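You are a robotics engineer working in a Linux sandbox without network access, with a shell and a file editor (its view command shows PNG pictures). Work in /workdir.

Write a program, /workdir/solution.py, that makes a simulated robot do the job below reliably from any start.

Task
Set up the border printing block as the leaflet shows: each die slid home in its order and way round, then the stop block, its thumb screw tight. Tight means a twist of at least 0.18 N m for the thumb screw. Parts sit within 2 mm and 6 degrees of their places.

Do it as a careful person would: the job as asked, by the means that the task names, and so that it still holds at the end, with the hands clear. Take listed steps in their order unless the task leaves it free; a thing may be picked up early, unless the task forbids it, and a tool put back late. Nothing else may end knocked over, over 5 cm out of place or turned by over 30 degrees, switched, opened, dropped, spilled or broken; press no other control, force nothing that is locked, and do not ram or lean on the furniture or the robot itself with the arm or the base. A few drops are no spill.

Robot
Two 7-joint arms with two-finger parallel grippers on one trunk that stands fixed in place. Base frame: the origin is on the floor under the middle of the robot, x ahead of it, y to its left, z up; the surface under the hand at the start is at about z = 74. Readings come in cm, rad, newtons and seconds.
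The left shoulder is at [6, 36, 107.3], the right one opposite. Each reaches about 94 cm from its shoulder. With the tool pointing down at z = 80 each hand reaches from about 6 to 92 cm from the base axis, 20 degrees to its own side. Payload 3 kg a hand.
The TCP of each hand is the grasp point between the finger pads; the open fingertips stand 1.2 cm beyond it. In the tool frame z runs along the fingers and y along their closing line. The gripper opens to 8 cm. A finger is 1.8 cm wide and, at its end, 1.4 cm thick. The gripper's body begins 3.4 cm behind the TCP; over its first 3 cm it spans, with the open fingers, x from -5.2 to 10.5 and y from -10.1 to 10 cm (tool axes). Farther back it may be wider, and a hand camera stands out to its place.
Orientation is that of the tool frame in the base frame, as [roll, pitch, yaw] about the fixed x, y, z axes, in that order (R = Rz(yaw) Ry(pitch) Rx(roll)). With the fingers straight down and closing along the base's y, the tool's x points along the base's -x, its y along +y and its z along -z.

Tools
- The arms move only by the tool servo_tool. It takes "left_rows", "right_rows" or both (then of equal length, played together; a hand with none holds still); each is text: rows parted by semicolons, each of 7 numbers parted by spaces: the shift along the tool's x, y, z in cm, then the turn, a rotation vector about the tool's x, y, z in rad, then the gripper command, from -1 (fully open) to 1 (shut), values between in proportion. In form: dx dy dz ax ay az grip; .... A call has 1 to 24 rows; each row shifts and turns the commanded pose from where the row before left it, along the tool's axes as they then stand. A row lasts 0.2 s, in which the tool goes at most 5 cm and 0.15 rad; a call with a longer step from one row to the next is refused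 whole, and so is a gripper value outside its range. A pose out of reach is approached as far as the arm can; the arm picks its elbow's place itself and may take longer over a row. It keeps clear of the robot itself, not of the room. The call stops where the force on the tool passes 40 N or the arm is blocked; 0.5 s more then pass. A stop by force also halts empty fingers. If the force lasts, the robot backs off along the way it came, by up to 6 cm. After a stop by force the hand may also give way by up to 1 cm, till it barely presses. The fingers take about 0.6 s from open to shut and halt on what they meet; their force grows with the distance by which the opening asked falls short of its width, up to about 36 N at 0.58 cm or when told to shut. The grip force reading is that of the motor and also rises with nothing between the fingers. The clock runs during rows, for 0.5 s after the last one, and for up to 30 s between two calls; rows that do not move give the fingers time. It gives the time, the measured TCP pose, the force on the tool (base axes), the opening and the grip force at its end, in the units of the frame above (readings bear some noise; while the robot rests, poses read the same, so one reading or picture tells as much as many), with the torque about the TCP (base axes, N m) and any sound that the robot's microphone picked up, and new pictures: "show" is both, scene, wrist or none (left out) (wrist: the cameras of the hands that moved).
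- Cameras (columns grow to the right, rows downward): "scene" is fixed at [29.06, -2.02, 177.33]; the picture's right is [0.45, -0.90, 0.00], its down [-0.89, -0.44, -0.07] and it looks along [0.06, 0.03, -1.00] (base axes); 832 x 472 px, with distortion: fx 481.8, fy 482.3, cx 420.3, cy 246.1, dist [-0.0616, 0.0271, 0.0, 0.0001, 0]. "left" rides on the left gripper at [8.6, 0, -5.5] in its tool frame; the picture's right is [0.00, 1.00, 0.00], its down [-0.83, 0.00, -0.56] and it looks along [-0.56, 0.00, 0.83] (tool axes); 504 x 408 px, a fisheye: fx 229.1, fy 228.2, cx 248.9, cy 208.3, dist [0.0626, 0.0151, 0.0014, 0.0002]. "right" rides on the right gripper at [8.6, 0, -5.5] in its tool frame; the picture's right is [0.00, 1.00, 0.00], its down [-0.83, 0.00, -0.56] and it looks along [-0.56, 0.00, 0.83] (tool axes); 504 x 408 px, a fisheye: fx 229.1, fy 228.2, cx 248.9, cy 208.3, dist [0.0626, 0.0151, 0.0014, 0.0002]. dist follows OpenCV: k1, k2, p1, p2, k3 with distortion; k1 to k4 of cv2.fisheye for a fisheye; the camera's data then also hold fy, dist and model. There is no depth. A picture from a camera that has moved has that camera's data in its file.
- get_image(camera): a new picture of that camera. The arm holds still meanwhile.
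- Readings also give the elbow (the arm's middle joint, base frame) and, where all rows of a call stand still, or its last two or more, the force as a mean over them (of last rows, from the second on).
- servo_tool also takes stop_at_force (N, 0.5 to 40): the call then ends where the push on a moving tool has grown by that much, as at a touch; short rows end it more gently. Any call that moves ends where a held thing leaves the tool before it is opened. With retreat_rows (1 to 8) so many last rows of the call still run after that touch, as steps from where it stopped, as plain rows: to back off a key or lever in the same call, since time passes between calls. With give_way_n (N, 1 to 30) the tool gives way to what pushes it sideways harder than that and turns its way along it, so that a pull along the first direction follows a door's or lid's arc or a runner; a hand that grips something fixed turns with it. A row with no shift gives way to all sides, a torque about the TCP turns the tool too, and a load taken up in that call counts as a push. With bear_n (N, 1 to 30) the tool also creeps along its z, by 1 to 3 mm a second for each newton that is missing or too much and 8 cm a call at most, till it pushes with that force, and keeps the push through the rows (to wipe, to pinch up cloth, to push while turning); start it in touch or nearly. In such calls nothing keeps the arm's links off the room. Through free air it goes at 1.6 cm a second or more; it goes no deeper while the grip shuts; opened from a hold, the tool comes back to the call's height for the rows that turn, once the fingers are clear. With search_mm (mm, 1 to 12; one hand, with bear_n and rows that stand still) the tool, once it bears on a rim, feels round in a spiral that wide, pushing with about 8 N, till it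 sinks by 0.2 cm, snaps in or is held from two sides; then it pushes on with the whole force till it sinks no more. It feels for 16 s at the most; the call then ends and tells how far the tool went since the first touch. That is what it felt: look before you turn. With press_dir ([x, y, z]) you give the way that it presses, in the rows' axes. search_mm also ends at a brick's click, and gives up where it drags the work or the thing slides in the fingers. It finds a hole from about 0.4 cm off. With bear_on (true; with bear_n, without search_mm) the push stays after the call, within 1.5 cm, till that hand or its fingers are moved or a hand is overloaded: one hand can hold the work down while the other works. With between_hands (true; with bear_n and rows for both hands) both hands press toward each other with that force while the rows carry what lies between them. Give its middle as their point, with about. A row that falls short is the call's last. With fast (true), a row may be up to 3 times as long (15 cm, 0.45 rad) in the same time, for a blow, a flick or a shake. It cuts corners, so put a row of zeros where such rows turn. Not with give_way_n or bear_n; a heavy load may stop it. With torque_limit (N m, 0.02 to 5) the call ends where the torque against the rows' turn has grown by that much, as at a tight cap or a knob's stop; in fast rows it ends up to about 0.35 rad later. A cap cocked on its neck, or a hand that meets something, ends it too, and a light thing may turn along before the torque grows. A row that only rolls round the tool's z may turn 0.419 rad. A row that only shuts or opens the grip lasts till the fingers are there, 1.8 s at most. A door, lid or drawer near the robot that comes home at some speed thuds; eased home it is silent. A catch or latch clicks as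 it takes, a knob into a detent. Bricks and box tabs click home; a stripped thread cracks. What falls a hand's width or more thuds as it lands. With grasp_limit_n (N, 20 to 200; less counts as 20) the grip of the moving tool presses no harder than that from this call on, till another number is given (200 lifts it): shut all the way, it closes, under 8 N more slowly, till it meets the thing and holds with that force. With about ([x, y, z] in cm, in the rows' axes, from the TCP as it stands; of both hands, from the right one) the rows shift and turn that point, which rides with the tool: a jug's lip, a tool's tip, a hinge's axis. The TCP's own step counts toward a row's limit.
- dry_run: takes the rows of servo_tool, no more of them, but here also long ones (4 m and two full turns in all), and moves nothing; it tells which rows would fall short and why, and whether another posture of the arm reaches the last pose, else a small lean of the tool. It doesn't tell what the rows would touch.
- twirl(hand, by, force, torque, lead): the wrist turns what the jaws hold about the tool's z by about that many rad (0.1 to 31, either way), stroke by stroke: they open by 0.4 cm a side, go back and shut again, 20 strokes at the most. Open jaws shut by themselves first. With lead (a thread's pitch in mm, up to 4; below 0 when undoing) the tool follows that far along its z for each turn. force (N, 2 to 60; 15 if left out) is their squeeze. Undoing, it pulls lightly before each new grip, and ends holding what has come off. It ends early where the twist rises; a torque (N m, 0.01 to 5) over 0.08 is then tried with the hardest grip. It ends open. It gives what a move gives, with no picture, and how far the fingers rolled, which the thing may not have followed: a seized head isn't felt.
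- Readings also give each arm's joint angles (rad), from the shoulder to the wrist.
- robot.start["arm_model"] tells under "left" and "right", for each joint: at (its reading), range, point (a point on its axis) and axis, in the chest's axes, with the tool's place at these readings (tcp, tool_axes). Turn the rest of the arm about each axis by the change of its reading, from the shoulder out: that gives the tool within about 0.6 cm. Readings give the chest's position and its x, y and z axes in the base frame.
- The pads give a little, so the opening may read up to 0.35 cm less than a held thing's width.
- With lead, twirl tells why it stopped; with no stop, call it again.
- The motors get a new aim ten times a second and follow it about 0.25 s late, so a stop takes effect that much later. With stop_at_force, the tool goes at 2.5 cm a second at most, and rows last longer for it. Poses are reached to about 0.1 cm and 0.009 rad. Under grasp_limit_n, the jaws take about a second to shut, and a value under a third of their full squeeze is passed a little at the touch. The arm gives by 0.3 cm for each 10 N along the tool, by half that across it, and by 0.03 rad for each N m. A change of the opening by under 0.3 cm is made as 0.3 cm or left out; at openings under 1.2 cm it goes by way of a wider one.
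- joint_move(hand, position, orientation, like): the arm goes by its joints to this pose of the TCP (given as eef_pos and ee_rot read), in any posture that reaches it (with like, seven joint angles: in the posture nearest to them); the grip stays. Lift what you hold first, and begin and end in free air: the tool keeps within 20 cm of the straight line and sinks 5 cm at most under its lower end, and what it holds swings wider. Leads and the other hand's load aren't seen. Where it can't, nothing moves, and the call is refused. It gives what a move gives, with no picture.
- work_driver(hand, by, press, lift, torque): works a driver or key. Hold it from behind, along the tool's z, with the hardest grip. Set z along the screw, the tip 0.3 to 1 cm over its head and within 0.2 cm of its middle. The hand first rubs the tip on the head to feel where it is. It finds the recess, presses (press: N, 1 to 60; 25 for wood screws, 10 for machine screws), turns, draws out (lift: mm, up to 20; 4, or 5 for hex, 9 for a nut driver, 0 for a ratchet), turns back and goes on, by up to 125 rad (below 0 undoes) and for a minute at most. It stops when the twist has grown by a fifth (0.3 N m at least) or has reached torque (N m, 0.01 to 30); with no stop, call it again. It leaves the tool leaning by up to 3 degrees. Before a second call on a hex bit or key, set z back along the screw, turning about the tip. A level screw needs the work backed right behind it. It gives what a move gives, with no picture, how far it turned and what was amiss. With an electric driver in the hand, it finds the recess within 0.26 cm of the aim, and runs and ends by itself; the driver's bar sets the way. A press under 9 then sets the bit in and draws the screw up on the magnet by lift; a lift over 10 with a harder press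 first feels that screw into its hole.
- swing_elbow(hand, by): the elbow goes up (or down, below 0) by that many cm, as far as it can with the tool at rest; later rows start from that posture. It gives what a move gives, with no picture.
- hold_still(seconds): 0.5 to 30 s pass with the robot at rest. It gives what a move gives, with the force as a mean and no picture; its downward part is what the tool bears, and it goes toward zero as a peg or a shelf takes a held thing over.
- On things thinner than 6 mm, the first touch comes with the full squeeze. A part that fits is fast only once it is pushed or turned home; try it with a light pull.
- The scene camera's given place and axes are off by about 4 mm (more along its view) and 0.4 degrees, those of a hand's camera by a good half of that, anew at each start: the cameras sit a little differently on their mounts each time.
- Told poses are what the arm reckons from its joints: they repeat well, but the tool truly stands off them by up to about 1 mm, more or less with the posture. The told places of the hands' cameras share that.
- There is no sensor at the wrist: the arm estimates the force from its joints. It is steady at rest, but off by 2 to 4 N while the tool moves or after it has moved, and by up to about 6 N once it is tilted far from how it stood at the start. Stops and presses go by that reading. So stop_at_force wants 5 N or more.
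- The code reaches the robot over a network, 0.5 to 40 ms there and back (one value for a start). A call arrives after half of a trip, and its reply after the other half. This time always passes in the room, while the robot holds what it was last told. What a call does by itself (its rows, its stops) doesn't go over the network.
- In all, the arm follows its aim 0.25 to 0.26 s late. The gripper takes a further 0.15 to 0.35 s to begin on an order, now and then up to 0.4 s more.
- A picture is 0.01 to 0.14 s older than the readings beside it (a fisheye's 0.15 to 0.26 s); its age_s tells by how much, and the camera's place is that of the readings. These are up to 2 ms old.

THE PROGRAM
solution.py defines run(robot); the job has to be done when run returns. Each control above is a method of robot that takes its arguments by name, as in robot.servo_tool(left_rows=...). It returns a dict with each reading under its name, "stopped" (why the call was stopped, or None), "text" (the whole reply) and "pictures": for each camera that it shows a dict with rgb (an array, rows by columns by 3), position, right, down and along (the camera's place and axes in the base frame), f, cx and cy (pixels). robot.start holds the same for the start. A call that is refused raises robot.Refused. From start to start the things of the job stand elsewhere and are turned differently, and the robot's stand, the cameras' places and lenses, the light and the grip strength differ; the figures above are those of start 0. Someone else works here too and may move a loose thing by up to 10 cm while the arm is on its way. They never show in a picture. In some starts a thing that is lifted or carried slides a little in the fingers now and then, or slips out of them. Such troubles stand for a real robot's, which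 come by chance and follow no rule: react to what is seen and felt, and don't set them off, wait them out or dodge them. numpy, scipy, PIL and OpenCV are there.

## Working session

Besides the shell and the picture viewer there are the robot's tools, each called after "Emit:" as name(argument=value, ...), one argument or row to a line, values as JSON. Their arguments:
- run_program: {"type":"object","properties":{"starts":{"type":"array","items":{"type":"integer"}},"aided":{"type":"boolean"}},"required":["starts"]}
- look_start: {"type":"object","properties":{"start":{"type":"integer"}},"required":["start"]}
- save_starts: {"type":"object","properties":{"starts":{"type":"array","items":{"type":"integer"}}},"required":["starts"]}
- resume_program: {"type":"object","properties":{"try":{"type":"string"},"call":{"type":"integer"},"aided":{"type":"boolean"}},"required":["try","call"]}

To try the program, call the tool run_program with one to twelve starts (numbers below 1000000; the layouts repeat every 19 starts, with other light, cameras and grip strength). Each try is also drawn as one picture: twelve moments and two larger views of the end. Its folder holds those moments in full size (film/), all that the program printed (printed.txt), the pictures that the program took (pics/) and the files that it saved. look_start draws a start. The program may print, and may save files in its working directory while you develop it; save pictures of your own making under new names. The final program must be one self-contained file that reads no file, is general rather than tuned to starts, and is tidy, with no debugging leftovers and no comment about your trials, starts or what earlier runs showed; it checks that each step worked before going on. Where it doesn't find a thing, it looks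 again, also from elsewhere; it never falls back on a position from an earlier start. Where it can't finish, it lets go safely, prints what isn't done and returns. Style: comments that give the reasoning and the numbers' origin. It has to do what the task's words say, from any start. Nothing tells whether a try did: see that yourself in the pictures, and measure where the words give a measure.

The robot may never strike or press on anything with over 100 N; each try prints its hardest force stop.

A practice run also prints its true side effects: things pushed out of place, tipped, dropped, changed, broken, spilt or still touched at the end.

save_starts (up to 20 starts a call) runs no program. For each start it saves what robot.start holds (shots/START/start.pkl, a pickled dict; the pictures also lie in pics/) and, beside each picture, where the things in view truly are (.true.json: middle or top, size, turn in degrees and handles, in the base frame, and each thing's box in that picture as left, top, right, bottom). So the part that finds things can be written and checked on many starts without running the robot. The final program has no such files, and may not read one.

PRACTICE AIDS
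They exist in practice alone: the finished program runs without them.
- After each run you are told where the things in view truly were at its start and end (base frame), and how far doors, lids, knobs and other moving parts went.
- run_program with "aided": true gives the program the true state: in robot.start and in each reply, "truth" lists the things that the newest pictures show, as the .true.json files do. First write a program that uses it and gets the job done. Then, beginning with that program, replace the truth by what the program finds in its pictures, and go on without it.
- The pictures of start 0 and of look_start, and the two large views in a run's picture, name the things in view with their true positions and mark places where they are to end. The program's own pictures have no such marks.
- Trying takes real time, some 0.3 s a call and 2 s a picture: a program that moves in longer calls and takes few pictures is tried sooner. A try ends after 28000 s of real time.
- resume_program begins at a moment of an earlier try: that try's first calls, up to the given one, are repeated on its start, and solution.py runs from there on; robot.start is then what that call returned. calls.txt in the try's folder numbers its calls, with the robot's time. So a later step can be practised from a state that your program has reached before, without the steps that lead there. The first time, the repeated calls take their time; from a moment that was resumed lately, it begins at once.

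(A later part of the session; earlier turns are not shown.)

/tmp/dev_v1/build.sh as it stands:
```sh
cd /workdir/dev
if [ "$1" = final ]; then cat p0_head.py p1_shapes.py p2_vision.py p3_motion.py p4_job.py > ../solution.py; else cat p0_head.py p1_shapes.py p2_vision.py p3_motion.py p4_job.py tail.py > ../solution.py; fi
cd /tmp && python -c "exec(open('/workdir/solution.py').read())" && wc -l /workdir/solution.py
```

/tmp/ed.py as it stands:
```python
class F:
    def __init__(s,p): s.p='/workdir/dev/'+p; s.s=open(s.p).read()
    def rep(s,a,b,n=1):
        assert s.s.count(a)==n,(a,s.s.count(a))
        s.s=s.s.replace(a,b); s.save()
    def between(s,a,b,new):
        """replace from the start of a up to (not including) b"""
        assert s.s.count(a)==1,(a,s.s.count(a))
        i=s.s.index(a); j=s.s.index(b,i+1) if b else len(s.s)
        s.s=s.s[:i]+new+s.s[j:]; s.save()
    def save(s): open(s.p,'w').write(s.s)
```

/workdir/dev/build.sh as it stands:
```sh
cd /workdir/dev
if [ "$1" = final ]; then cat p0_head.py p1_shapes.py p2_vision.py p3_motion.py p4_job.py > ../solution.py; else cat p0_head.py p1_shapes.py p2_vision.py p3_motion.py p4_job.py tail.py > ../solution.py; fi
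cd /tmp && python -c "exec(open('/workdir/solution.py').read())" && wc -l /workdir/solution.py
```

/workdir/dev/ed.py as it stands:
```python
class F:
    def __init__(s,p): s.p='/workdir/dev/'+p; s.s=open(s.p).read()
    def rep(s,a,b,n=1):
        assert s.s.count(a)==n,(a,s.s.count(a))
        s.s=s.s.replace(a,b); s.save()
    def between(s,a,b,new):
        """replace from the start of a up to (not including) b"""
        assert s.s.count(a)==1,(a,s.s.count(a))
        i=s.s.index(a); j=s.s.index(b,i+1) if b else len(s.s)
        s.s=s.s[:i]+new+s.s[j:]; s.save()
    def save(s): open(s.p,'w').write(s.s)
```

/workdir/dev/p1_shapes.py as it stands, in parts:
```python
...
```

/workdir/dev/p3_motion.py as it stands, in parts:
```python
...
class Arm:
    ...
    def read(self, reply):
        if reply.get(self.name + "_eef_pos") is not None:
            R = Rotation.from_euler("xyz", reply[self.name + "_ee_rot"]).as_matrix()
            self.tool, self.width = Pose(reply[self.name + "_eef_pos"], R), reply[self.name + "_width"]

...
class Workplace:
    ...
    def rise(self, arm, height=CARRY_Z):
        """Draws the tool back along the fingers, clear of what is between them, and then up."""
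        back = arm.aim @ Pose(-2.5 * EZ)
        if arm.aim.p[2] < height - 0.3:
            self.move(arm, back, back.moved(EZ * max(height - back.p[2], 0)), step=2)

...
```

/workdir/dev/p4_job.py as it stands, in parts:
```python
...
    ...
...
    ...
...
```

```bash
        shape, old = SHAPES["holder"], self.things["holder"]
        last = Pose((*old.p[:2], MAT_Z), turn(EZ, heading(old.R[:, 0])))
        riders = {name: self.in_holder(name) for name in PARTS if self.seated(name)}

        def carry(holder):      # what is in it goes along
            self.things.update({name: holder @ pose for name, pose in riders.items()}, holder=holder)

        def rated(start, bonus=0):
            carry(start)
            fit = fit_edges(views, [(shape, start, sigmas)])[0]
            carry(fit)
            return merit(views, "holder", fit) + bonus, fit

        starts = [last @ Pose(-x * EX) for x in np.arange(0.4, pushed + 0.5, 0.4)]
        starts.append(align(views, shape, last, (0.5, 0.5, 0, 0, 0, 0.03)))
        score, pose = best_of([rated(last, 0.02)] + [rated(start) for start in starts])
        if score < 0.5:
            for name in riders:
                del self.things[name]
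            yaws = heading(last.R[:, 0]) + np.arange(-45, 50, 10)
            moved = find_upright(views, "holder", self.surroundings(last.p), MAT_Z, yaws, 1.5)
            if moved is not None:
                score, pose = best_of([(score, pose), rated(moved, -0.05)])
        carry(pose if score > 0.35 else old)
        if score <= 0.35:
            raise Mishap("the holder is not where it was")
        return pose

    def with_seated(self, name, views, fits):
        """Picks the best of a part's fits. Where it could be seated in the holder, it most likely is."""
        score, pose = best_of(fits)
        x, y, _ = self.things["holder"].inv()(pose(SHAPES[name].middle))
        if name == "screw":
            likely = np.hypot(x - HOLE, y) < 1.5
            starts = [Pose((HOLE, 0, SCREW_SEAT + z)) for z in np.arange(0, 1.3, 0.2)]
        else:
            likely = abs(x) < 12 and abs(y) < 2
            starts = [standing(SHAPES[name], np.array([x + dx, 0, FLOOR]), turn(EZ, yaw))
                      for dx in (0, 0.3, -0.3, 0.6, -0.6, 1, -1, 1.5, -1.5) for yaw in (0, 180)]
        if likely:
            seated_score, seated = fit_seated(views, name, [self.things["holder"] @ start for start in starts])
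            if seated_score + 0.12 > score:
                return seated
        return pose

    def spot(self, name, views, area):
        """Searches pictures for a part, first as it usually lies, and notes it if it is there."""
        self.things.pop(name, None)
        for any_posture in (False, True):
            fits = find_part(views, name, area, self.things, any_posture)
            pose = self.with_seated(name, views, fits) if fits else None
            if fits and believable(views, name, pose):
                self.things[name] = pose
                return True
        return False

    def survey(self, views=None):
        """Finds all the loose parts anew, over the whole table."""
        if views is None:
            for arm in self.arms:
                self.park(arm)
            views = self.overview()
            self.track_holder(views)
        loose = [name for name in PARTS if not self.seated(name) and not self.held(name)]
        for name in loose:
            self.things.pop(name, None)
        for name in loose:
            self.spot(name, views, self.surroundings(reach=10))

    def search(self, name):
        """Looks for a lost part: over the whole table from above, then patch by patch from close by."""
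        self.survey()
        for y, x in itertools.product((-10, 10), (-28, -9, 9, 28)):
            if name in self.things:
                return
            point = self.things["mat"]((x * np.sign(y), y, 0))
            views = [self.look_at(point, height, yaws) for height, yaws in ((14, None), (12, [90, -90, 0]))]
            self.spot(name, views, self.surroundings(point, 20))
        if name not in self.things:
            raise Mishap(f"the {name} is not to be found")

    def track(self, name, views):
        """Updates a part's pose. False if it is no longer about where it was."""
        if np.linalg.norm(self.in_holder(name).p[1:]) < 6:
            self.track_holder(views[-1:])
        last = self.things[name]
        fits = [(-1, last)] if self.seated(name) else [refine(views, name, last, self.things["mat"])]
        pose = self.with_seated(name, views, fits)
        if believable(views[-1:], name, pose):
            self.things[name] = pose
            return True
        self.spot(name, views[-1:], self.surroundings(last.p))
        return False


# --------------------------------------------------------------------------------------------------
# Taking and putting down loose parts
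# --------------------------------------------------------------------------------------------------

HOVER = 4.5     # cm behind a grasp: the fingertips clear the part, and the camera has it close

# tool: the tool's pose in the part's frame. direct: the part can go on into the holder in this grasp.
Grasp = collections.namedtuple("Grasp", "tool width cost direct")
# part: the part's pose. later: the tool's poses after the grasp, or None if the part is to be put down.
Plan = collections.namedtuple("Plan", "cost arm part grasp later opening", defaults=[None])


def tool_axes(closing, approach):
    return np.column_stack([np.cross(closing, approach), closing, approach])


def grasps(name, pose):
    """The ways to take a part that lies in this pose, upright or leaning about the closing line."""
    down = -pose.R[2]
    rolling = name == "screw" and abs(down[2]) < 0.7
    if rolling:     # across the shank, 0.6 cm clear of the head, or else from end to end
        across = unit(np.cross(down, EZ))
        seats = [(turn(EZ, roll) @ across, -0.9 * EZ, 0.25 + abs(roll) / 30, SHANK, abs(roll) / 15)
                 for roll in (0, 10, -10)] + [(EZ, 0 * EZ, 0.45, HEAD_TOP - TIP, 1)]
    elif name == "screw":       # standing on its head: by the shank; on its tip: by the head's rim
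        seat = (-1.2 * EZ, 0, SHANK) if down[2] > 0 else (NECK * EZ, 1.35, 2 * HEAD_RADIUS)
        seats = [(turn(EZ, yaw) @ EY, *seat, 0) for yaw in range(0, 180, 45)]
    elif name == "stop":        # the fingertips end 0.55 cm over its underside, and so over the bay's walls
        seats = [(EY, 0 * EZ, 1.0, STOP_WIDTH, 0), (EX, 0 * EZ, 1.0, STOP_LENGTH, 0.5)]
    else:                       # the fingertips end 1.35 cm over its foot, and so 0.45 cm over the lips
        seats = [(EY, 1.85 * EZ, 0.7, DIE_WIDTH, 0), (EX, 1.6 * EZ, 0.7, DIE_LENGTH, 0.2)]
    for (axis, point, back, width, cost), sign in itertools.product(seats, (1, -1)):
        if abs(axis @ down) > 0.7:
            continue
        faces = [a for a in (*np.eye(3), *-np.eye(3)) if abs(a @ axis) < 0.1]
        if rolling:
            faces = [unit(down * (1, 1, 0))] if axis is EZ else [np.cross(EZ, axis), np.cross(axis, EZ)]
        square = max(faces, key=lambda a: a @ down)
        for lean in (0, 15, -15, 30, -30, 45, -45):
            R = tool_axes(sign * axis, turn(axis, lean) @ square)
            if name == "screw":     # the other hand needs the head free, and no camera beside it
                direct = lean == 0 and width == SHANK and R[2, 0] < 0.5
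            else:
                direct = abs(lean) <= 15 and axis is EY and (square[2] < -0.5 or name == "stop" and square[2] > 0.5)
            yield Grasp(Pose(point - R[:, 2] * (back + abs(lean) / 150), R), width, cost + abs(lean) / 12, direct)


def ways_down(name, grasp, tumbled):
    """Directions in a held part that may point up when it is put down, the best first.

    A die goes down upright, or leaning so little that it falls upright (it tips at 50 degrees). One
    that has tumbled and cannot be righted in one go is laid on its side.
    """
    back, closing = -grasp.R[2], grasp.R[1]
    if name == "screw":
        return [unit(back * (1, 1, 0)) if abs(back[2]) < 0.8 else EZ * np.sign(back[2])]
    top = EZ * np.sign(back[2]) if name == "stop" else EZ
    return [turn(closing, lean) @ top for lean in [0, 15, -15, 30, -30] + [90, -90, 110, -110] * tumbled]


class Handler(Bench):
    """Takes loose parts in a grasp that suits the next step, and moves them where none does."""

    def helper(self):
        """The arm on the side of the holder's closed end. It fetches the screw and then holds the holder."""
        return max(self.arms, key=lambda arm: -arm.side * self.things["holder"].R[1, 0])

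    def ready(self, name):
        """Whether a die stands in the holder the right way round, so that it only has to be slid."""
        return name in DIES and self.seated(name) and self.misfit(name)[1] < 10

    def onward(self, name, arm, tool):
        """The poses that the tool has to reach at the holder in a direct grasp; None if not this arm."""
        if name == "screw":
            return [] if arm is self.helper() else None
        stops = [self.places[name]]
        if name in DIES and not self.ready(name):
            stops.insert(0, Pose((BAY, 0, FLOOR), stops[0].R))
        return [self.things["holder"] @ stop @ tool for stop in stops]

    def options(self, name, lying):
        """Plans for a part that lies so, the easiest for the arms first."""
        plans = []
        for pose in [lying] + [lying @ Pose(R=turn(EZ, 180))] * (name == "sun"):
            for arm, grasp in itertools.product(self.arms, grasps(name, pose)):
                cost = arm.strain(pose @ grasp.tool) + grasp.cost + 0.4 * arm.parked()
                later = self.onward(name, arm, grasp.tool) if grasp.direct else None
                if later is not None:
                    plans.append(Plan(cost + max(map(arm.strain, later), default=0), arm, pose, grasp, later))
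                plans.append(Plan(cost + 6, arm, pose, grasp, None))
        return sorted((plan for plan in plans if plan.cost < np.inf), key=lambda plan: plan.cost)

    def free_place(self, arm, name, grasp, tumbled):
        """Where the tool can put a part down on the mat: in the clear, and easy to take again."""
        others = [(SHAPES[n], pose.inv()) for n, pose in self.things.items() if n not in (name, "mat")]
        places = self.things["mat"](grid(-26, 27, -11.5, 12, 2.3, 0).reshape(-1, 3))
        room = np.min([shape.distance(back(places + EZ)) for shape, back in others], 0).clip(None, 8)
        away = np.linalg.norm(places[:, :2] - (46, 0), axis=1)
        places = places[np.argsort(away - 4 * room)][:12]
        for up, place in itertools.product(ways_down(name, grasp, tumbled), places):
            up, found = grasp.R @ up, []
            for yaw in range(-135, 136, 45) if angle(up, -EZ) < 62 else ():
                R = facing(arm.easy_yaw(place) + yaw) @ turn(unit(np.cross(up, -EZ)), angle(up, -EZ))
                lying = standing(SHAPES[name], place + 0.05 * EZ, R @ grasp.R)
                tool = lying @ grasp.inv()
                if arm.strain(tool) < 1.5 and self.clearance(arm, tool, 7, [name, "hand"]) > -0.05:
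                    then = self.options(name, levelled(name, lying, self.things["mat"])[0])
                    found += [(-arm.strain(tool) - plan.cost - abs(yaw) / 900, tool) for plan in then[:1]]
            if found:
                return best_of(found)[1]
        return None

    def plan(self, name):
        """The first of the options for which there is room and which the arm says it reaches, or None."""
        for plan in self.options(name, self.things[name]):
            arm, tool = plan.arm, plan.part @ plan.grasp.tool
            hover = tool @ Pose(-HOVER * EZ)
            if angle(tool.R[:, 2], -EZ) > 58:
                continue
            opening = next((w for w in (min(plan.grasp.width + 2.4, 8), plan.grasp.width + 1.2)
                            if min(self.clearance(arm, p, w, [name, "hand"]) for p in (tool, hover)) > 0), None)
            if opening is None:
                continue
            later = plan.later
            if later is None:
                later = [self.free_place(arm, name, plan.grasp.tool.inv(), bool(plan.part.R[2, 2] < -0.5))]
                if later[0] is None:
                    continue
            self.park(self.other(arm))
            if self.reaches(arm, hover, tool, hover, *later):
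                return plan._replace(opening=opening)
        return None

    def approach(self, name):
        """Measures a part from two sides and ends with a hand right over it. Gives the plan."""
        for _ in range(6):
            if name not in self.things:
                self.search(name)
            plan, yaws = self.plan(name), None
            if plan:
                tool = plan.part @ plan.grasp.tool
                yaw = plan.arm.split(tool)[1]
                yaws = list(yaw + np.sign(plan.arm.easy_yaw(tool.p) - yaw + 1e-6) * np.array([50, 90, 20, -50, 140]))
            views = [self.look_at(self.things[name](SHAPES[name].middle), 11, yaws, plan and [plan.arm])]
            if not self.track(name, views):
                continue
            for _ in range(3):
                if name == "screw" and self.seated(name):       # it may have taken the thread: it stays
                    return None
                plan = self.plan(name)
                if plan is None:
                    raise Mishap(f"no hand gets at the {name}")
                hover = plan.part @ plan.grasp.tool @ Pose(-HOVER * EZ)
                off = plan.arm.aim.inv() @ hover
                plan.arm.opening = plan.opening
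                if len(views) > 1 and np.linalg.norm(off.p) < 1.5 and np.linalg.norm(rotvec(off.R)) < 0.3:
                    self.move(plan.arm, hover, step=1)
                    return plan
                self.visit(plan.arm, hover)
                views.append(self.look(plan.arm))
                if not self.track(name, views):
                    break
        raise Mishap(f"the {name} does not stay where it is seen")

    def grip(self, arm, name, grasp):
        """Shuts the fingers. The pads give, so the opening reads up to 0.35 cm under the part's width."""
        self.fingers(arm, 0)
        if not -0.4 < arm.width - grasp.width < 0.2:
            self.fingers(arm, max(arm.width, grasp.width) + 1.2)
            raise Mishap(f"the fingers did not close on the {name}")
        arm.holds, arm.grasp, arm.grip_width = name, grasp.tool.inv(), arm.width
        self.things[name] = arm.tool @ arm.grasp

    def take(self, name, plan):
        tool = plan.part @ plan.grasp.tool
        if self.creep(plan.arm, tool) and np.linalg.norm(plan.arm.tool.p - tool.p) > 0.25:
            raise Mishap(f"the hand met something on its way down to the {name}")
        self.grip(plan.arm, name, plan.grasp)

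    def lift(self, name, plan):
        """Lifts the gripped part. True if it can go on; if not, it is put down for a better grasp."""
        self.rise(plan.arm)
        self.check_grasp(plan.arm)
        if plan.later is None:
            self.put_down(plan.arm)
        return plan.later is not None

    def check_grasp(self, arm, views=None):
        """Measures how the part sits in the fingers, as it may have slid. Gives the pictures."""
        views = views or [self.look(arm)]
        score, pose = fit_held(views, arm.holds, self.things[arm.holds], arm.tool)
        if score < 0.35:
            raise Mishap(f"the {arm.holds} sits badly in the fingers")
        self.things[arm.holds], arm.grasp = pose, arm.tool.inv() @ pose
        return views

    def let_go(self, arm):
        arm.holds = None
        self.fingers(arm, arm.width + 1.4)
        self.rise(arm)

    def put_down(self, arm):
        """Sets what the hand holds on a free part of the mat."""
        name = arm.holds
        tool = self.free_place(arm, name, arm.grasp, True)
        if tool is None:
            raise Mishap(f"there is no place to put the {name} down")
        self.visit(arm, tool.moved(EZ * 6))
        self.move(arm, tool.moved(EZ * 1.5), step=1.5)
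        self.creep(arm, tool, 0.2, 7)
        self.let_go(arm)


# --------------------------------------------------------------------------------------------------
# The job
# --------------------------------------------------------------------------------------------------

# The fingertips end 0.2 cm short of the head's underside, so that they never meet the stop block.
BY_HEAD = Grasp(Pose((NECK + 1.4) * EZ, DOWN), 2 * HEAD_RADIUS, 0, True)


class Job(Handler):
    def __init__(self, robot):
        super().__init__(robot)
        self.tight = False

    def is_home(self, name):
        """The task allows 2 mm and 6 degrees."""
        if not self.seated(name):
            return False
        shift, turned = self.misfit(name)
        return np.abs(shift).max() < 0.2 and turned < 6 and (self.tight or name != "screw")

    def sight(self, arm, pushed=0):
        """Measures the held part and the holder in one picture, so that the camera's errors cancel."""
        views = self.check_grasp(arm)
        self.track_holder(views, pushed=pushed)
        return views

    def inspect(self, name):
        """Looks at the holder from above and measures a part in it."""
        point = (self.things[name].p + self.things["holder"].p) / 2
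        arm = min(self.arms, key=Arm.parked)
        self.track(name, [self.look_at(point, 10, [arm.split(arm.aim)[1], arm.easy_yaw(point)], [arm])])

    def lower(self, arm, place):
        """Brings the held part over a place in the bay and sets it down there."""
        def aligned(height):
            return (self.things["holder"] @ place @ arm.grasp.inv()).moved(EZ * height)

        for height, go in ((4.3, self.visit), (1.5, self.move)):        # over the dies; then over the lips
            for _ in range(3):
                go(arm, aligned(height))
                self.sight(arm)
                if np.linalg.norm(aligned(height).p - arm.tool.p) < 0.6:
                    break
        if self.clearance(arm, aligned(0), arm.width + 0.8, [arm.holds]) < -0.1:
            raise Mishap(f"the {arm.holds} has slid too far in the fingers")
        self.settle(arm, aligned(0.7))
        self.creep(arm, arm.aim.moved(EZ * -0.67), 0.15, 7)
        if arm.tool.p[2] - aligned(0).p[2] > 0.25:
            raise Mishap(f"the {arm.holds} does not go down into the bay")

    def slide(self, arm, place):
        """Slides the held die along the channel and 2 mm beyond its place.

        The holder is loose and gives way to 1 N, so neither the end nor a jam can be felt. The 2 mm
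        shove it along, which makes sure of the end, and pictures on the way show a jam.
        """
        self.sight(arm)
        for _ in range(8):
            holder, die = self.things["holder"], self.in_holder(arm.holds)
            now = holder.inv() @ arm.tool
            askew = (heading(die.R[:, 0]) + 90) % 180 - 90
            self.settle(arm, holder @ Pose(now.p - die.p * EY, turn(EZ, -askew) @ now.R))
            left = die.p[0] - place.p[0] + 0.2
            stretch = min(left, 3.4 if die.p[0] > LIP_END else 7.5)
            if self.creep(arm, arm.aim.moved(-holder.R[:, 0] * stretch), 0.45, 16):
                raise Mishap(f"the {arm.holds} sticks in the channel")
            if stretch == left:
                return
            self.sight(arm, pushed=stretch)
            if (holder.inv() @ self.things["holder"]).p[0] < -0.8:
                raise Mishap(f"the {arm.holds} drags the holder along")

    def fit_die(self, name):
        plan = self.approach(name)
        arm, place, ready = plan.arm, self.places[name], self.ready(name) and plan.later is not None
        if self.seated(name) and not ready and self.in_holder(name).p[0] < LIP_END + DIE_LENGTH / 2:
            raise Mishap(f"no hand can slide the {name} on")
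        self.take(name, plan)
        if not ready:
            if not self.lift(name, plan):
                return
            bay = Pose((BAY, 0, FLOOR), place.R)
            self.lower(arm, bay)
            # Let go and gripped anew, the die stands flat on the floor however it hung in the fingers.
            arm.holds = None
            self.fingers(arm, DIE_WIDTH + 0.7)
            self.creep(arm, self.things["holder"] @ bay @ plan.grasp.tool, 0.3)
            self.grip(arm, name, plan.grasp)
        self.slide(arm, place)
        self.let_go(arm)
        self.inspect(name)

    def fit_stop(self, name):
        plan = self.approach(name)
        self.take(name, plan)
        if self.lift(name, plan):
            # It goes down 3.5 mm clear of the last die and is then pushed up to it.
            self.lower(plan.arm, self.places[name].moved(0.35 * EX))
            self.creep(plan.arm, plan.arm.aim.moved(self.things["holder"].R[:, 0] * -0.48), 0.15, 12)
            self.let_go(plan.arm)
            self.inspect(name)

    def hand_over(self, giver, taker):
        """The giver, holding the shank, offers the head; the taker grips it along its fingers."""
        lean = 90 - angle(giver.grasp.R[:, 2], EZ) / 2      # both lean alike, cameras down and outward

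        def offering(height):
            x, y, _ = self.things["holder"].p
            R = turn(EX, -giver.side * lean) @ facing(-90 * giver.side)
            return Pose((x - 10, np.clip(y, -4, 4), height) - R @ giver.grasp.p, R)

        def meeting(screw, back=0):
            axis, level = screw.R[:, 2], facing(-90 * taker.side)[:, 1]
            return Pose(screw(BY_HEAD.tool.p + back * EZ), tool_axes(unit(level - axis * (level @ axis)), -axis))

        offers = [offering(z) for z in np.arange(MAT_Z + 7, MAT_Z + 22, 1.5)]
        offer = next((o for o in offers if self.clearance(giver, o, 1) > 0.8
                      and self.clearance(taker, meeting(o @ giver.grasp), 5, ["hand", "screw"]) > 0.8), offers[-1])
        self.visit(giver, offer)
        # The giver's camera sees the screw from behind and in shade; the taker's has the head full face.
        taker.opening, views = 5, []
        for back, go in ((9, self.travel), (2.5, self.move)):
            go(taker, meeting(self.things["screw"], back))
            views.append(self.look(taker))
            self.check_grasp(giver, views)
        self.move(taker, meeting(self.things["screw"], 2), step=1)
        self.creep(taker, meeting(self.things["screw"]), 0.3)
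        self.grip(taker, "screw", BY_HEAD)
        giver.holds = None
        self.fingers(giver, 2.5)
        self.move(giver, giver.aim @ Pose(-2.5 * EZ), (giver.aim @ Pose(-8 * EZ)).moved(EY * 4 * giver.side), step=2)
        self.park(giver)

    def over_thread(self):
        """The driving hand's orientation: upright, the camera outside the open end, clear of the helper."""
        return facing(heading(-self.things["holder"].R[:, 0]))

    def insert_screw(self, arm):
        """Lowers the screw through the stop block until its tip stands in the mouth of the thread."""
        def aligned(depth):
            """The tool's pose that has the screw upright, its tip this deep in the stop block's hole."""
            axis = self.over_thread() @ arm.grasp.R[:, 2]
            R = turn(unit(np.cross(axis, EZ)), angle(axis, EZ)) @ self.over_thread()
            return Pose(self.things["stop"]((STOP_HOLE, 0, STOP_HEIGHT / 2 - depth)) - R @ arm.grasp(TIP * EZ), R)

        def depth():
            return aligned(0).p[2] - arm.tool.p[2]

        self.check_grasp(arm)
        for height, go in ((3, self.visit), (0.8, self.move)):
            for _ in range(3):
                go(arm, aligned(-height))
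                self.things["stop"] = fit_seated(self.sight(arm), "stop", [self.things["stop"]])[1]
                if np.linalg.norm(aligned(-height).p - arm.tool.p) < 0.4:
                    break
        self.settle(arm, aligned(-0.35))
        self.creep(arm, arm.aim.moved(-1.2 * EZ), 0.15, 7)
        if depth() < 0.5:       # it stands beside the hole: feel for it
            self.note(self.robot.servo_tool(**{arm.name + "_rows": arm.rows([arm.aim] * 3)}, bear_n=8, search_mm=3))
            arm.aim = arm.tool
        # The stop block is loose, so the shank can draw its hole over the thread.
        offset = self.things["holder"](HOLE * EX) - self.things["stop"](STOP_HOLE * EX)
        if depth() > 0.5:
            self.creep(arm, arm.aim.moved(offset * (1, 1, 0) - EZ * (STOP_HEIGHT + 0.3 - depth())), 0.15, 7)
        if depth() < STOP_HEIGHT - 0.4:
            raise Mishap("the screw does not go through the stop block")
        arm.holds = None
        self.fingers(arm, 2 * HEAD_RADIUS + 1.4)
        self.move(arm, arm.aim.moved(2 * EZ), step=1)

    def hold_holder(self, arm):
        """Grips the holder at its closed end, the camera outward, so that it cannot turn with the screw."""
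        def seat(height):
            return (self.things["holder"] @ Pose((-10, 0, 1.75), DOWN)).moved(EZ * height)

        arm.opening = 8
        self.travel(arm, seat(6.5))
        self.track_holder([self.look(arm)])
        self.move(arm, seat(4), step=1.5)
        self.creep(arm, seat(0))
        self.fingers(arm, 0)
        if abs(arm.width - 5.6) > 0.4:
            raise Mishap("the fingers did not close on the holder")

    def tighten(self, driver, helper):
        """Turns the screw down with the tool's axis on the screw's, while the other hand holds the holder."""
        def on_head(height):
            x, y, _ = self.things["holder"](HOLE * EX)
            return Pose((x, y, self.things["screw"](BY_HEAD.tool.p)[2] + height), self.over_thread())

        driver.opening = 2 * HEAD_RADIUS + 1.4
        self.visit(driver, on_head(2.2))
        self.hold_holder(helper)
        self.move(driver, on_head(2.2), step=1)
        if not self.track("screw", [self.look(driver)]) or not self.seated("screw"):
            raise Mishap("the screw is not in its hole")
        self.move(driver, on_head(1.5), step=1)
        self.settle(driver, on_head(0))
        print("height", self.misfit("screw"))
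        for _ in range(5):
            stopped = self.note(self.robot.twirl(hand=driver.name, by=12.5, force=15, torque=0.3, lead=1.0))
            driver.aim, driver.opening = driver.tool, driver.width
            print(stopped, driver.tool.p.round(2))
            if stopped:
                self.tight = "torque" in stopped
                break
        self.let_go(driver)
        self.let_go(helper)
        self.park(helper)

    def fit_screw(self, name):
        helper = self.helper()
        driver = self.other(helper)
        plan = None if self.seated(name) else self.approach(name)
        if plan:
            self.take(name, plan)
            if not self.lift(name, plan):
                return
            self.hand_over(helper, driver)
            self.insert_screw(driver)
        self.tighten(driver, helper)
        self.inspect(name)

    def recover(self):
        """After a mishap: frees the hands and lifts them clear."""
        for arm in self.arms:
            if arm.holds and self.things[arm.holds].p[2] > MAT_Z + FLOOR + 1:
                self.rise(arm)
                self.put_down(arm)
            else:
                self.let_go(arm)

    def run(self):
        self.prepare()
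        for name in self.places:
            step = self.fit_die if name in DIES else self.fit_stop if name == "stop" else self.fit_screw
            for _ in range(4):
                try:
                    step(name)
                except Mishap as mishap:
                    print("Trying again:", mishap)
                    self.recover()
                if self.is_home(name):
                    break
            else:
                return
        for arm in self.arms:
            self.park(arm)


def run(robot):
    Job(robot).run()
E
python - <<'E'
exec(open('/workdir/dev/ed.py').read())
f=F('p1_shapes.py')
f.rep("HEAD_RADIUS, HEAD_TOP, NECK, TIP = 1.3, 1.58, 0.62, -1.57       # along the screw, from its middle","HEAD_RADIUS, SHANK = 1.3, 0.54\nHEAD_TOP, NECK, TIP = 1.58, 0.62, -1.57     # along the screw, from its middle")
f.rep("circle(0.27, 8)","circle(SHANK / 2, 8)")
f=F('tail.py')
f.between("_wrap(Bench, 'plan'","_print = print",'''_wrap(Handler, 'plan', lambda s, r, n: r and '%s %s direct %s cost %.1f open %.1f tool %s' % (n, r.arm.name, r.later is not None, r.cost, r.opening, _ps(r.part @ r.grasp.tool)))
_wrap(Handler, 'grip', lambda s, r, arm, n, g: '%s %.2f' % (n, arm.width))
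_wrap(Handler, 'check_grasp', lambda s, r, arm, *a: 'v%d %s m %.2f e %.2f ' % (r[-1].index, _ps(arm.grasp), merit(r, arm.holds, s.things[arm.holds]), edge_match(r, SHAPES[arm.holds], s.things[arm.holds])) + arm.holds + ' ERR' + _err(s, arm.holds).partition('ERR')[2])
_wrap(Handler, 'put_down'); _wrap(Bench, 'search'); _wrap(Job, 'recover'); _wrap(Job, 'hand_over'); _wrap(Job, 'hold_holder'); _wrap(Job, 'insert_screw', lambda s, r, a: _err(s, 'screw'))
_wrap(Job, 'inspect', lambda s, r, n: n in s.things and '%s %s %.1f' % (n, _f(s.misfit(n)[0]), s.misfit(n)[1]))
''')
f.rep("""dbg(n, o['text'].replace('\\n', ' | ')[:900])""","""dbg(n, ' | '.join(l for l in o['text'].split('\\n') if not any(w in l for w in ('left_', 'chest', 'joint', 'elbow', 'clock', 'pictures')))[:600])""")
E
sh dev/build.sh
cat > /tmp/a.py <<'E'
exec(open('/workdir/dev/lab.py').read())
r='010_start3'
v=V(r,81); g=v.grippers[0][1]
p0=V(r,79).things['screw']
print(ps(p0), v.e['truth']['screw'])
for d in [(0,0,0),(0.8,0,0),(-0.8,0,0),(0,0,.8),(0,0,-.8),(.6,0,.6),(-.6,0,.6)]:
    sc,p=fit_held([v],'screw',p0.moved(g.R@d),g); print(d,round(sc,2),ps(p))
v=V(r,79); print(ps(fit_held([v],'screw',p0,g)[1]))
for i in (86,95):
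    v=V(r,i); h=V(r,i+1).things['holder']; v.things['stop']=V(r,i+1).things['stop'];v.things['holder']=h
    sc,p=fit_seated([v],'screw',[h@Pose((HOLE, 0, SCREW_SEAT + z)) for z in np.arange(0, 1.3, 0.2)]); print(i,sc,ps(p),v.e['truth']['screw']['centre'])
E
python /tmp/a.py
```

```text
1825 /workdir/solution.py
[39.36, -2.12, 81.76] [90.1, -45.0, -2.2] {'name': 'thumb screw', 'centre': [39.3, -2.1, 81.7], 'size': [2.6, 2.6, 3.2], 'yaw': 107.0, 'tilt': 45, 'foot_top_z': [79.5, 83.9]}
(0, 0, 0) 0.88 [39.27, -1.97, 81.67] [90.1, -44.7, 1.6]
(0.8, 0, 0) 0.8 [39.26, -1.62, 81.69] [91.5, -48.0, 0.8]
(-0.8, 0, 0) 0.77 [39.35, -2.39, 82.45] [88.3, -53.6, -1.8]
(0, 0, 0.8) 0.74 [39.38, -2.25, 82.69] [90.7, -72.1, -5.9]
(0, 0, -0.8) 0.79 [39.26, -1.76, 82.44] [90.8, -54.3, -3.6]
(0.6, 0, 0.6) 0.7 [39.33, -2.31, 82.44] [87.8, -54.2, -2.1]
(-0.6, 0, 0.6) 0.8 [39.28, -1.99, 81.67] [88.4, -45.0, 2.7]
[39.31, -2.82, 81.96] [89.4, -38.8, 0.4]
86 0.7994412045204002 [49.01, -12.24, 77.6] [-91.0, 0.2, 0.2] [49.1, -12.2, 77.5]
95 0.8432516216528283 [49.05, -12.17, 77.33] [-91.1, -0.5, -0.8] [49.1, -12.2, 77.5]
```

```bash
cd /workdir; python - <<'E'
exec(open('/workdir/dev/ed.py').read())
f=F('p4_job.py')
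f.rep('''        self.rise(plan.arm)
        self.check_grasp(plan.arm)
        if plan.later is None:''','''        self.rise(plan.arm)
        if plan.grasp.width != SHANK:       # a screw held by its shank is hidden behind the fingers
            self.check_grasp(plan.arm)
        if plan.later is None:''')
E
sh dev/build.sh
```

```text
1826 /workdir/solution.py
```

Emit:
run_program(
  starts=[0,3,13,21,5,8],
  aided=true,
)

```text
start 0: the program ran to its end; ended at 1114 s after 434 calls; force stops 0; side effects: none; picture: runs/011_start0/film.png
truly, at the start (base frame, cm): lotus die middle [48.3, -21.5, 76.2], turned 141.0 degrees; fish die middle [40.9, 16.7, 76.2], turned -114.0 degrees; elephant die middle [39.7, -26.4, 76.2], turned 4.0 degrees; leaf die middle [39.2, 1.3, 76.2], turned -129.0 degrees; sun die middle [48.0, 25.8, 76.2], turned 96.0 degrees; stop block middle [63.3, -25.0, 75.5], turned -121.0 degrees; thumb screw middle [38.6, 8.4, 76.1], turned -86.0 degrees; printing block leaflet middle [80.4, -2.1, 87.3], turned -93.0 degrees; die holder middle [49.5, 1.0, 76.0], turned -90.0 degrees; grey project board middle [46.5, 1.0, 74.4], turned -90.0 degrees; screw rest middle [39.5, 29.0, 75.7], turned -90.0 degrees
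truly, at the end (base frame, cm): lotus die middle [49.7, 11.4, 77.6], turned -91.0 degrees; fish die middle [49.7, 8.2, 77.6], turned -91.0 degrees; elephant die middle [49.6, 5.0, 77.6], turned -91.0 degrees; leaf die middle [49.5, 1.8, 77.6], turned -91.0 degrees; sun die middle [49.4, -1.4, 77.6], turned 89.0 degrees; stop block middle [49.3, -5.9, 76.9], turned -92.0 degrees; thumb screw middle [49.3, -7.4, 77.1], turned 76.0 degrees; screw rest middle [39.5, 29.0, 75.7], turned -90.0 degrees
The leaflet shows: lotus, fish, elephant, leaf, sun
Trying again: the holder is not where it was
height (array([ 0.0270622 , -0.010612  ,  0.57074715]), np.float64(0.9971960387351513))
 [49.39 -7.42 79.51]
 [49.39 -7.41 79.29]
 [49.44 -7.4  79.14]
the twist at the wrist rose to the torque asked for [49.38 -7.36 79.07]
height (array([ 0.03540937, -0.00495384, -0.02740364]), np.float64(0.931305205275171))
 [49.17 -7.4  79.03]
 [49.21 -7.41 78.98]
the twist at the wrist rose to the torque asked for [49.3  -7.41 78.92]
clock 1114.0 calls 434 views 84

start 3: the program ran to its end; ended at 616 s after 373 calls; force stops 2, the hardest at 53 N; side effects: none; picture: runs/011_start3/film.png
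truly, at the start (base frame, cm): lotus die middle [38.2, -35.6, 76.2], turned -104.0 degrees; fish die middle [29.3, 9.9, 76.1], turned -82.0 degrees; elephant die middle [44.2, -25.6, 76.2], turned 155.0 degrees; leaf die middle [38.1, 9.4, 76.2], turned -120.0 degrees; sun die middle [57.4, -3.3, 76.2], turned 117.0 degrees; stop block middle [56.7, -31.5, 75.5], turned -156.0 degrees; thumb screw middle [59.4, 5.1, 76.1], turned 83.0 degrees; die holder middle [49.5, -4.0, 76.0], turned -90.0 degrees; grey project board middle [46.5, -4.0, 74.4], turned -90.0 degrees; screw rest middle [39.5, 24.0, 75.7], turned -90.0 degrees; printing block leaflet middle [78.2, -5.2, 87.3], turned -84.0 degrees
truly, at the end (base frame, cm): lotus die middle [49.6, 6.1, 77.6], turned -91.0 degrees; fish die middle [49.6, 2.9, 77.6], turned -91.0 degrees; elephant die middle [49.6, -0.3, 77.6], turned -91.0 degrees; leaf die middle [49.5, -3.5, 77.6], turned -91.0 degrees; sun die middle [49.5, -6.7, 77.6], turned 89.0 degrees; stop block middle [49.4, -11.3, 76.9], turned -91.0 degrees; thumb screw middle [39.4, -1.0, 76.4], turned -174.0 degrees; grey project board middle [46.5, -4.0, 74.4], turned -90.0 degrees; die holder middle [49.5, -2.9, 76.0], turned -91.0 degrees; screw rest middle [39.5, 24.0, 75.7], turned -90.0 degrees; printing block leaflet middle [78.2, -5.2, 87.3], turned -84.0 degrees
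The leaflet shows: lotus, fish, elephant, leaf, sun
Trying again: the lotus slipped out
Trying again: the elephant does not go down into the bay
Trying again: the left arm was stopped: stopped in row 10 (left hand): the force on the tool passed its limit at 50 N (the readings are from after the stop) (hand on the other arm); the commanded pose is now the measured one
ion.py", line 1787, in g
    t = time.process_time(); r = f(self, *a, **k)
                                 ~^^^^^^^^^^^^^^^
  File "solution.py", line 1502, in put_down
    self.visit(arm, tool.moved(EZ * 6))
    ~~~~~~~~~~^^^^^^^^^^^^^^^^^^^^^^^^^
  File "solution.py", line 1050, in visit
    self.park(self.other(arm))
    ~~~~~~~~~^^^^^^^^^^^^^^^^^
  File "solution.py", line 1046, in park
    self.travel(arm, arm.park)
    ~~~~~~~~~~~^^^^^^^^^^^^^^^
  File "solution.py", line 1034, in travel
    return self.move(arm, *route)
           ~~~~~~~~~^^^^^^^^^^^^^
  File "solution.py", line 971, in move
    raise Mishap(f"the {arm.name} arm was stopped: {stopped}")
<run_path>.Mishap: the left arm was stopped: stopped in row 3 (left hand): the force on the tool passed its limit at 53 N (the readings are from after the stop) (hand on the other arm); the commanded pose is now the measured one

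clock 616.4 calls 373 views 79

start 13: the program ran to its end; ended at 923 s after 427 calls; force stops 0; side effects: none; picture: runs/011_start13/film.png
truly, at the start (base frame, cm): lotus die middle [53.8, -20.1, 76.2], turned 175.0 degrees; fish die middle [71.5, 6.1, 76.2], turned 63.0 degrees; elephant die middle [56.4, -14.4, 76.2], turned -16.0 degrees; leaf die middle [52.0, -4.9, 76.2], turned 162.0 degrees; sun die middle [52.3, 6.3, 76.2], turned -132.0 degrees; stop block middle [58.3, -29.0, 75.3], turned 8.0 degrees; thumb screw middle [41.8, 14.3, 75.6], turned -151.0 degrees; screw rest middle [54.5, 34.0, 75.7], turned -90.0 degrees; die holder middle [64.5, 6.0, 76.0], turned -90.0 degrees; grey project board middle [61.5, 6.0, 74.4], turned -90.0 degrees
truly, at the end (base frame, cm): lotus die middle [64.9, 15.2, 77.6], turned -90.0 degrees; fish die middle [64.9, 12.0, 77.6], turned -90.0 degrees; elephant die middle [64.9, 8.8, 77.6], turned -90.0 degrees; leaf die middle [64.9, 5.6, 77.6], turned -90.0 degrees; sun die middle [64.9, 2.4, 77.6], turned -90.0 degrees; stop block middle [64.9, -2.1, 76.9], turned -90.0 degrees; thumb screw middle [64.9, -3.5, 77.1], turned 64.0 degrees; screw rest middle [54.5, 34.0, 75.7], turned -90.0 degrees
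The leaflet shows: lotus, fish, elephant, leaf, sun
Trying again: the screw is not in its hole
height (array([0.00472988, 0.01339629, 0.50877065]), np.float64(0.8861665729022145))
 [64.85 -3.54 79.53]
 [64.87 -3.49 79.27]
 [64.86 -3.49 79.04]
the twist at the wrist rose to the torque asked for [64.85 -3.54 79.04]
clock 922.7 calls 427 views 85

start 21: the program ran to its end; ended at 653 s after 403 calls; force stops 0; side effects: none; picture: runs/011_start21/film.png
truly, at the start (base frame, cm): lotus die middle [54.8, -21.9, 76.2], turned 46.0 degrees; fish die middle [77.2, 18.6, 76.2], turned -119.0 degrees; elephant die middle [59.1, -14.4, 76.2], turned -1.0 degrees; leaf die middle [75.8, 8.3, 76.2], turned -15.0 degrees; sun die middle [48.3, 38.9, 76.2], turned -71.0 degrees; stop block middle [46.2, -8.5, 75.5], turned 8.0 degrees; thumb screw middle [59.4, 36.9, 76.1], turned -132.0 degrees; screw rest middle [54.5, 34.0, 75.7], turned -90.0 degrees; die holder middle [64.5, 6.0, 76.0], turned -90.0 degrees; grey project board middle [61.5, 6.0, 74.4], turned -90.0 degrees
truly, at the end (base frame, cm): lotus die middle [64.4, 15.9, 77.6], turned -91.0 degrees; fish die middle [64.3, 12.7, 77.6], turned -91.0 degrees; elephant die middle [64.2, 9.5, 77.6], turned -91.0 degrees; leaf die middle [64.2, 6.3, 77.6], turned -91.0 degrees; sun die middle [64.2, 3.1, 77.6], turned -91.0 degrees; stop block middle [64.1, -1.4, 76.9], turned -91.0 degrees; thumb screw middle [59.2, 37.0, 76.1], turned 138.0 degrees; screw rest middle [54.5, 34.0, 75.7], turned -90.0 degrees; die holder middle [64.2, 6.9, 76.0], turned -91.0 degrees; grey project board middle [61.5, 6.0, 74.4], turned -90.0 degrees
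The leaflet shows: lotus, fish, elephant, leaf, sun
Trying again: the stop sits badly in the fingers
Trying again: the holder is not where it was
Trying again: the holder is not where it was
Trying again: the holder is not where it was
Trying again: the holder is not where it was
clock 652.5 calls 403 views 83

start 5: the program ran to its end; ended at 487 s after 284 calls; force stops 0; side effects: none; picture: runs/011_start5/film.png
truly, at the start (base frame, cm): lotus die middle [36.1, -23.5, 76.2], turned -46.0 degrees; fish die middle [33.7, 17.9, 76.2], turned 144.0 degrees; elephant die middle [41.3, -15.8, 76.2], turned -108.0 degrees; leaf die middle [55.8, 16.2, 76.2], turned 1.0 degrees; sun die middle [60.3, 26.4, 76.2], turned -87.0 degrees; stop block middle [36.0, 11.5, 75.5], turned -173.0 degrees; thumb screw middle [42.5, 16.8, 76.1], turned -177.0 degrees; printing block leaflet middle [81.3, 3.5, 87.3], turned -74.0 degrees; screw rest middle [39.5, 34.0, 75.7], turned -90.0 degrees; die holder middle [49.5, 6.0, 76.0], turned -90.0 degrees; grey project board middle [46.5, 6.0, 74.4], turned -90.0 degrees
truly, at the end (base frame, cm): lotus die middle [49.4, 21.0, 77.6], turned -90.0 degrees; fish die middle [49.4, 17.8, 77.6], turned -90.0 degrees; elephant die middle [49.5, 14.5, 77.6], turned -90.0 degrees; leaf die middle [49.5, 11.3, 77.6], turned -90.0 degrees; sun die middle [54.8, 18.6, 76.4], turned 94.0 degrees; stop block middle [36.0, 11.5, 75.5], turned -173.0 degrees; thumb screw middle [42.5, 16.5, 76.1], turned -87.0 degrees; die holder middle [49.5, 12.0, 76.0], turned -90.0 degrees; grey project board middle [46.5, 6.0, 74.4], turned -90.0 degrees; screw rest middle [39.5, 34.0, 75.7], turned -90.0 degrees;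 printing block leaflet middle [81.3, 3.5, 87.3], turned -74.0 degrees
The leaflet shows: lotus, fish, elephant, leaf, sun
Trying again: the elephant drags the holder along
Trying again: the sun slipped out
Trying again: no hand gets at the sun
Trying again: no hand gets at the sun
Trying again: no hand gets at the sun
clock 486.9 calls 284 views 60

start 8: the program ran to its end; ended at 931 s after 423 calls; force stops 0; side effects: none; picture: runs/011_start8/film.png
truly, at the start (base frame, cm): lotus die middle [62.2, -32.5, 76.2], turned 149.0 degrees; fish die middle [51.7, -3.9, 76.2], turned 39.0 degrees; elephant die middle [56.0, -34.6, 76.2], turned -58.0 degrees; leaf die middle [74.8, 25.6, 76.2], turned 115.0 degrees; sun die middle [77.8, -7.6, 76.2], turned 148.0 degrees; stop block middle [46.9, -18.4, 75.5], turned -22.0 degrees; thumb screw middle [71.1, 2.1, 76.1], turned 116.0 degrees; screw rest middle [54.5, 24.0, 75.7], turned -90.0 degrees; die holder middle [64.5, -4.0, 76.0], turned -90.0 degrees; grey project board middle [61.5, -4.0, 74.4], turned -90.0 degrees; printing block leaflet middle [95.4, -9.9, 87.3], turned -86.0 degrees
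truly, at the end (base frame, cm): lotus die middle [64.6, 6.4, 77.6], turned -90.0 degrees; fish die middle [64.6, 3.2, 77.6], turned -90.0 degrees; elephant die middle [64.6, 0.0, 77.6], turned -90.0 degrees; leaf die middle [64.6, -3.2, 77.6], turned -90.0 degrees; sun die middle [64.6, -6.4, 77.6], turned -90.0 degrees; stop block middle [64.6, -10.9, 76.9], turned -90.0 degrees; thumb screw middle [64.6, -12.3, 77.1], turned 86.0 degrees; screw rest middle [54.6, 24.0, 75.7], turned -90.0 degrees
The leaflet shows: lotus, fish, elephant, leaf, sun
Trying again: the stop sits badly in the fingers
Trying again: no hand gets at the stop
height (array([0.01686708, 0.0155618 , 0.58034469]), np.float64(0.943932615756474))
 [ 64.66 -12.36  79.53]
 [ 64.66 -12.32  79.43]
 [ 64.66 -12.34  79.34]
the twist at the wrist rose to the torque asked for [ 64.59 -12.33  79.39]
clock 930.8 calls 423 views 84
```

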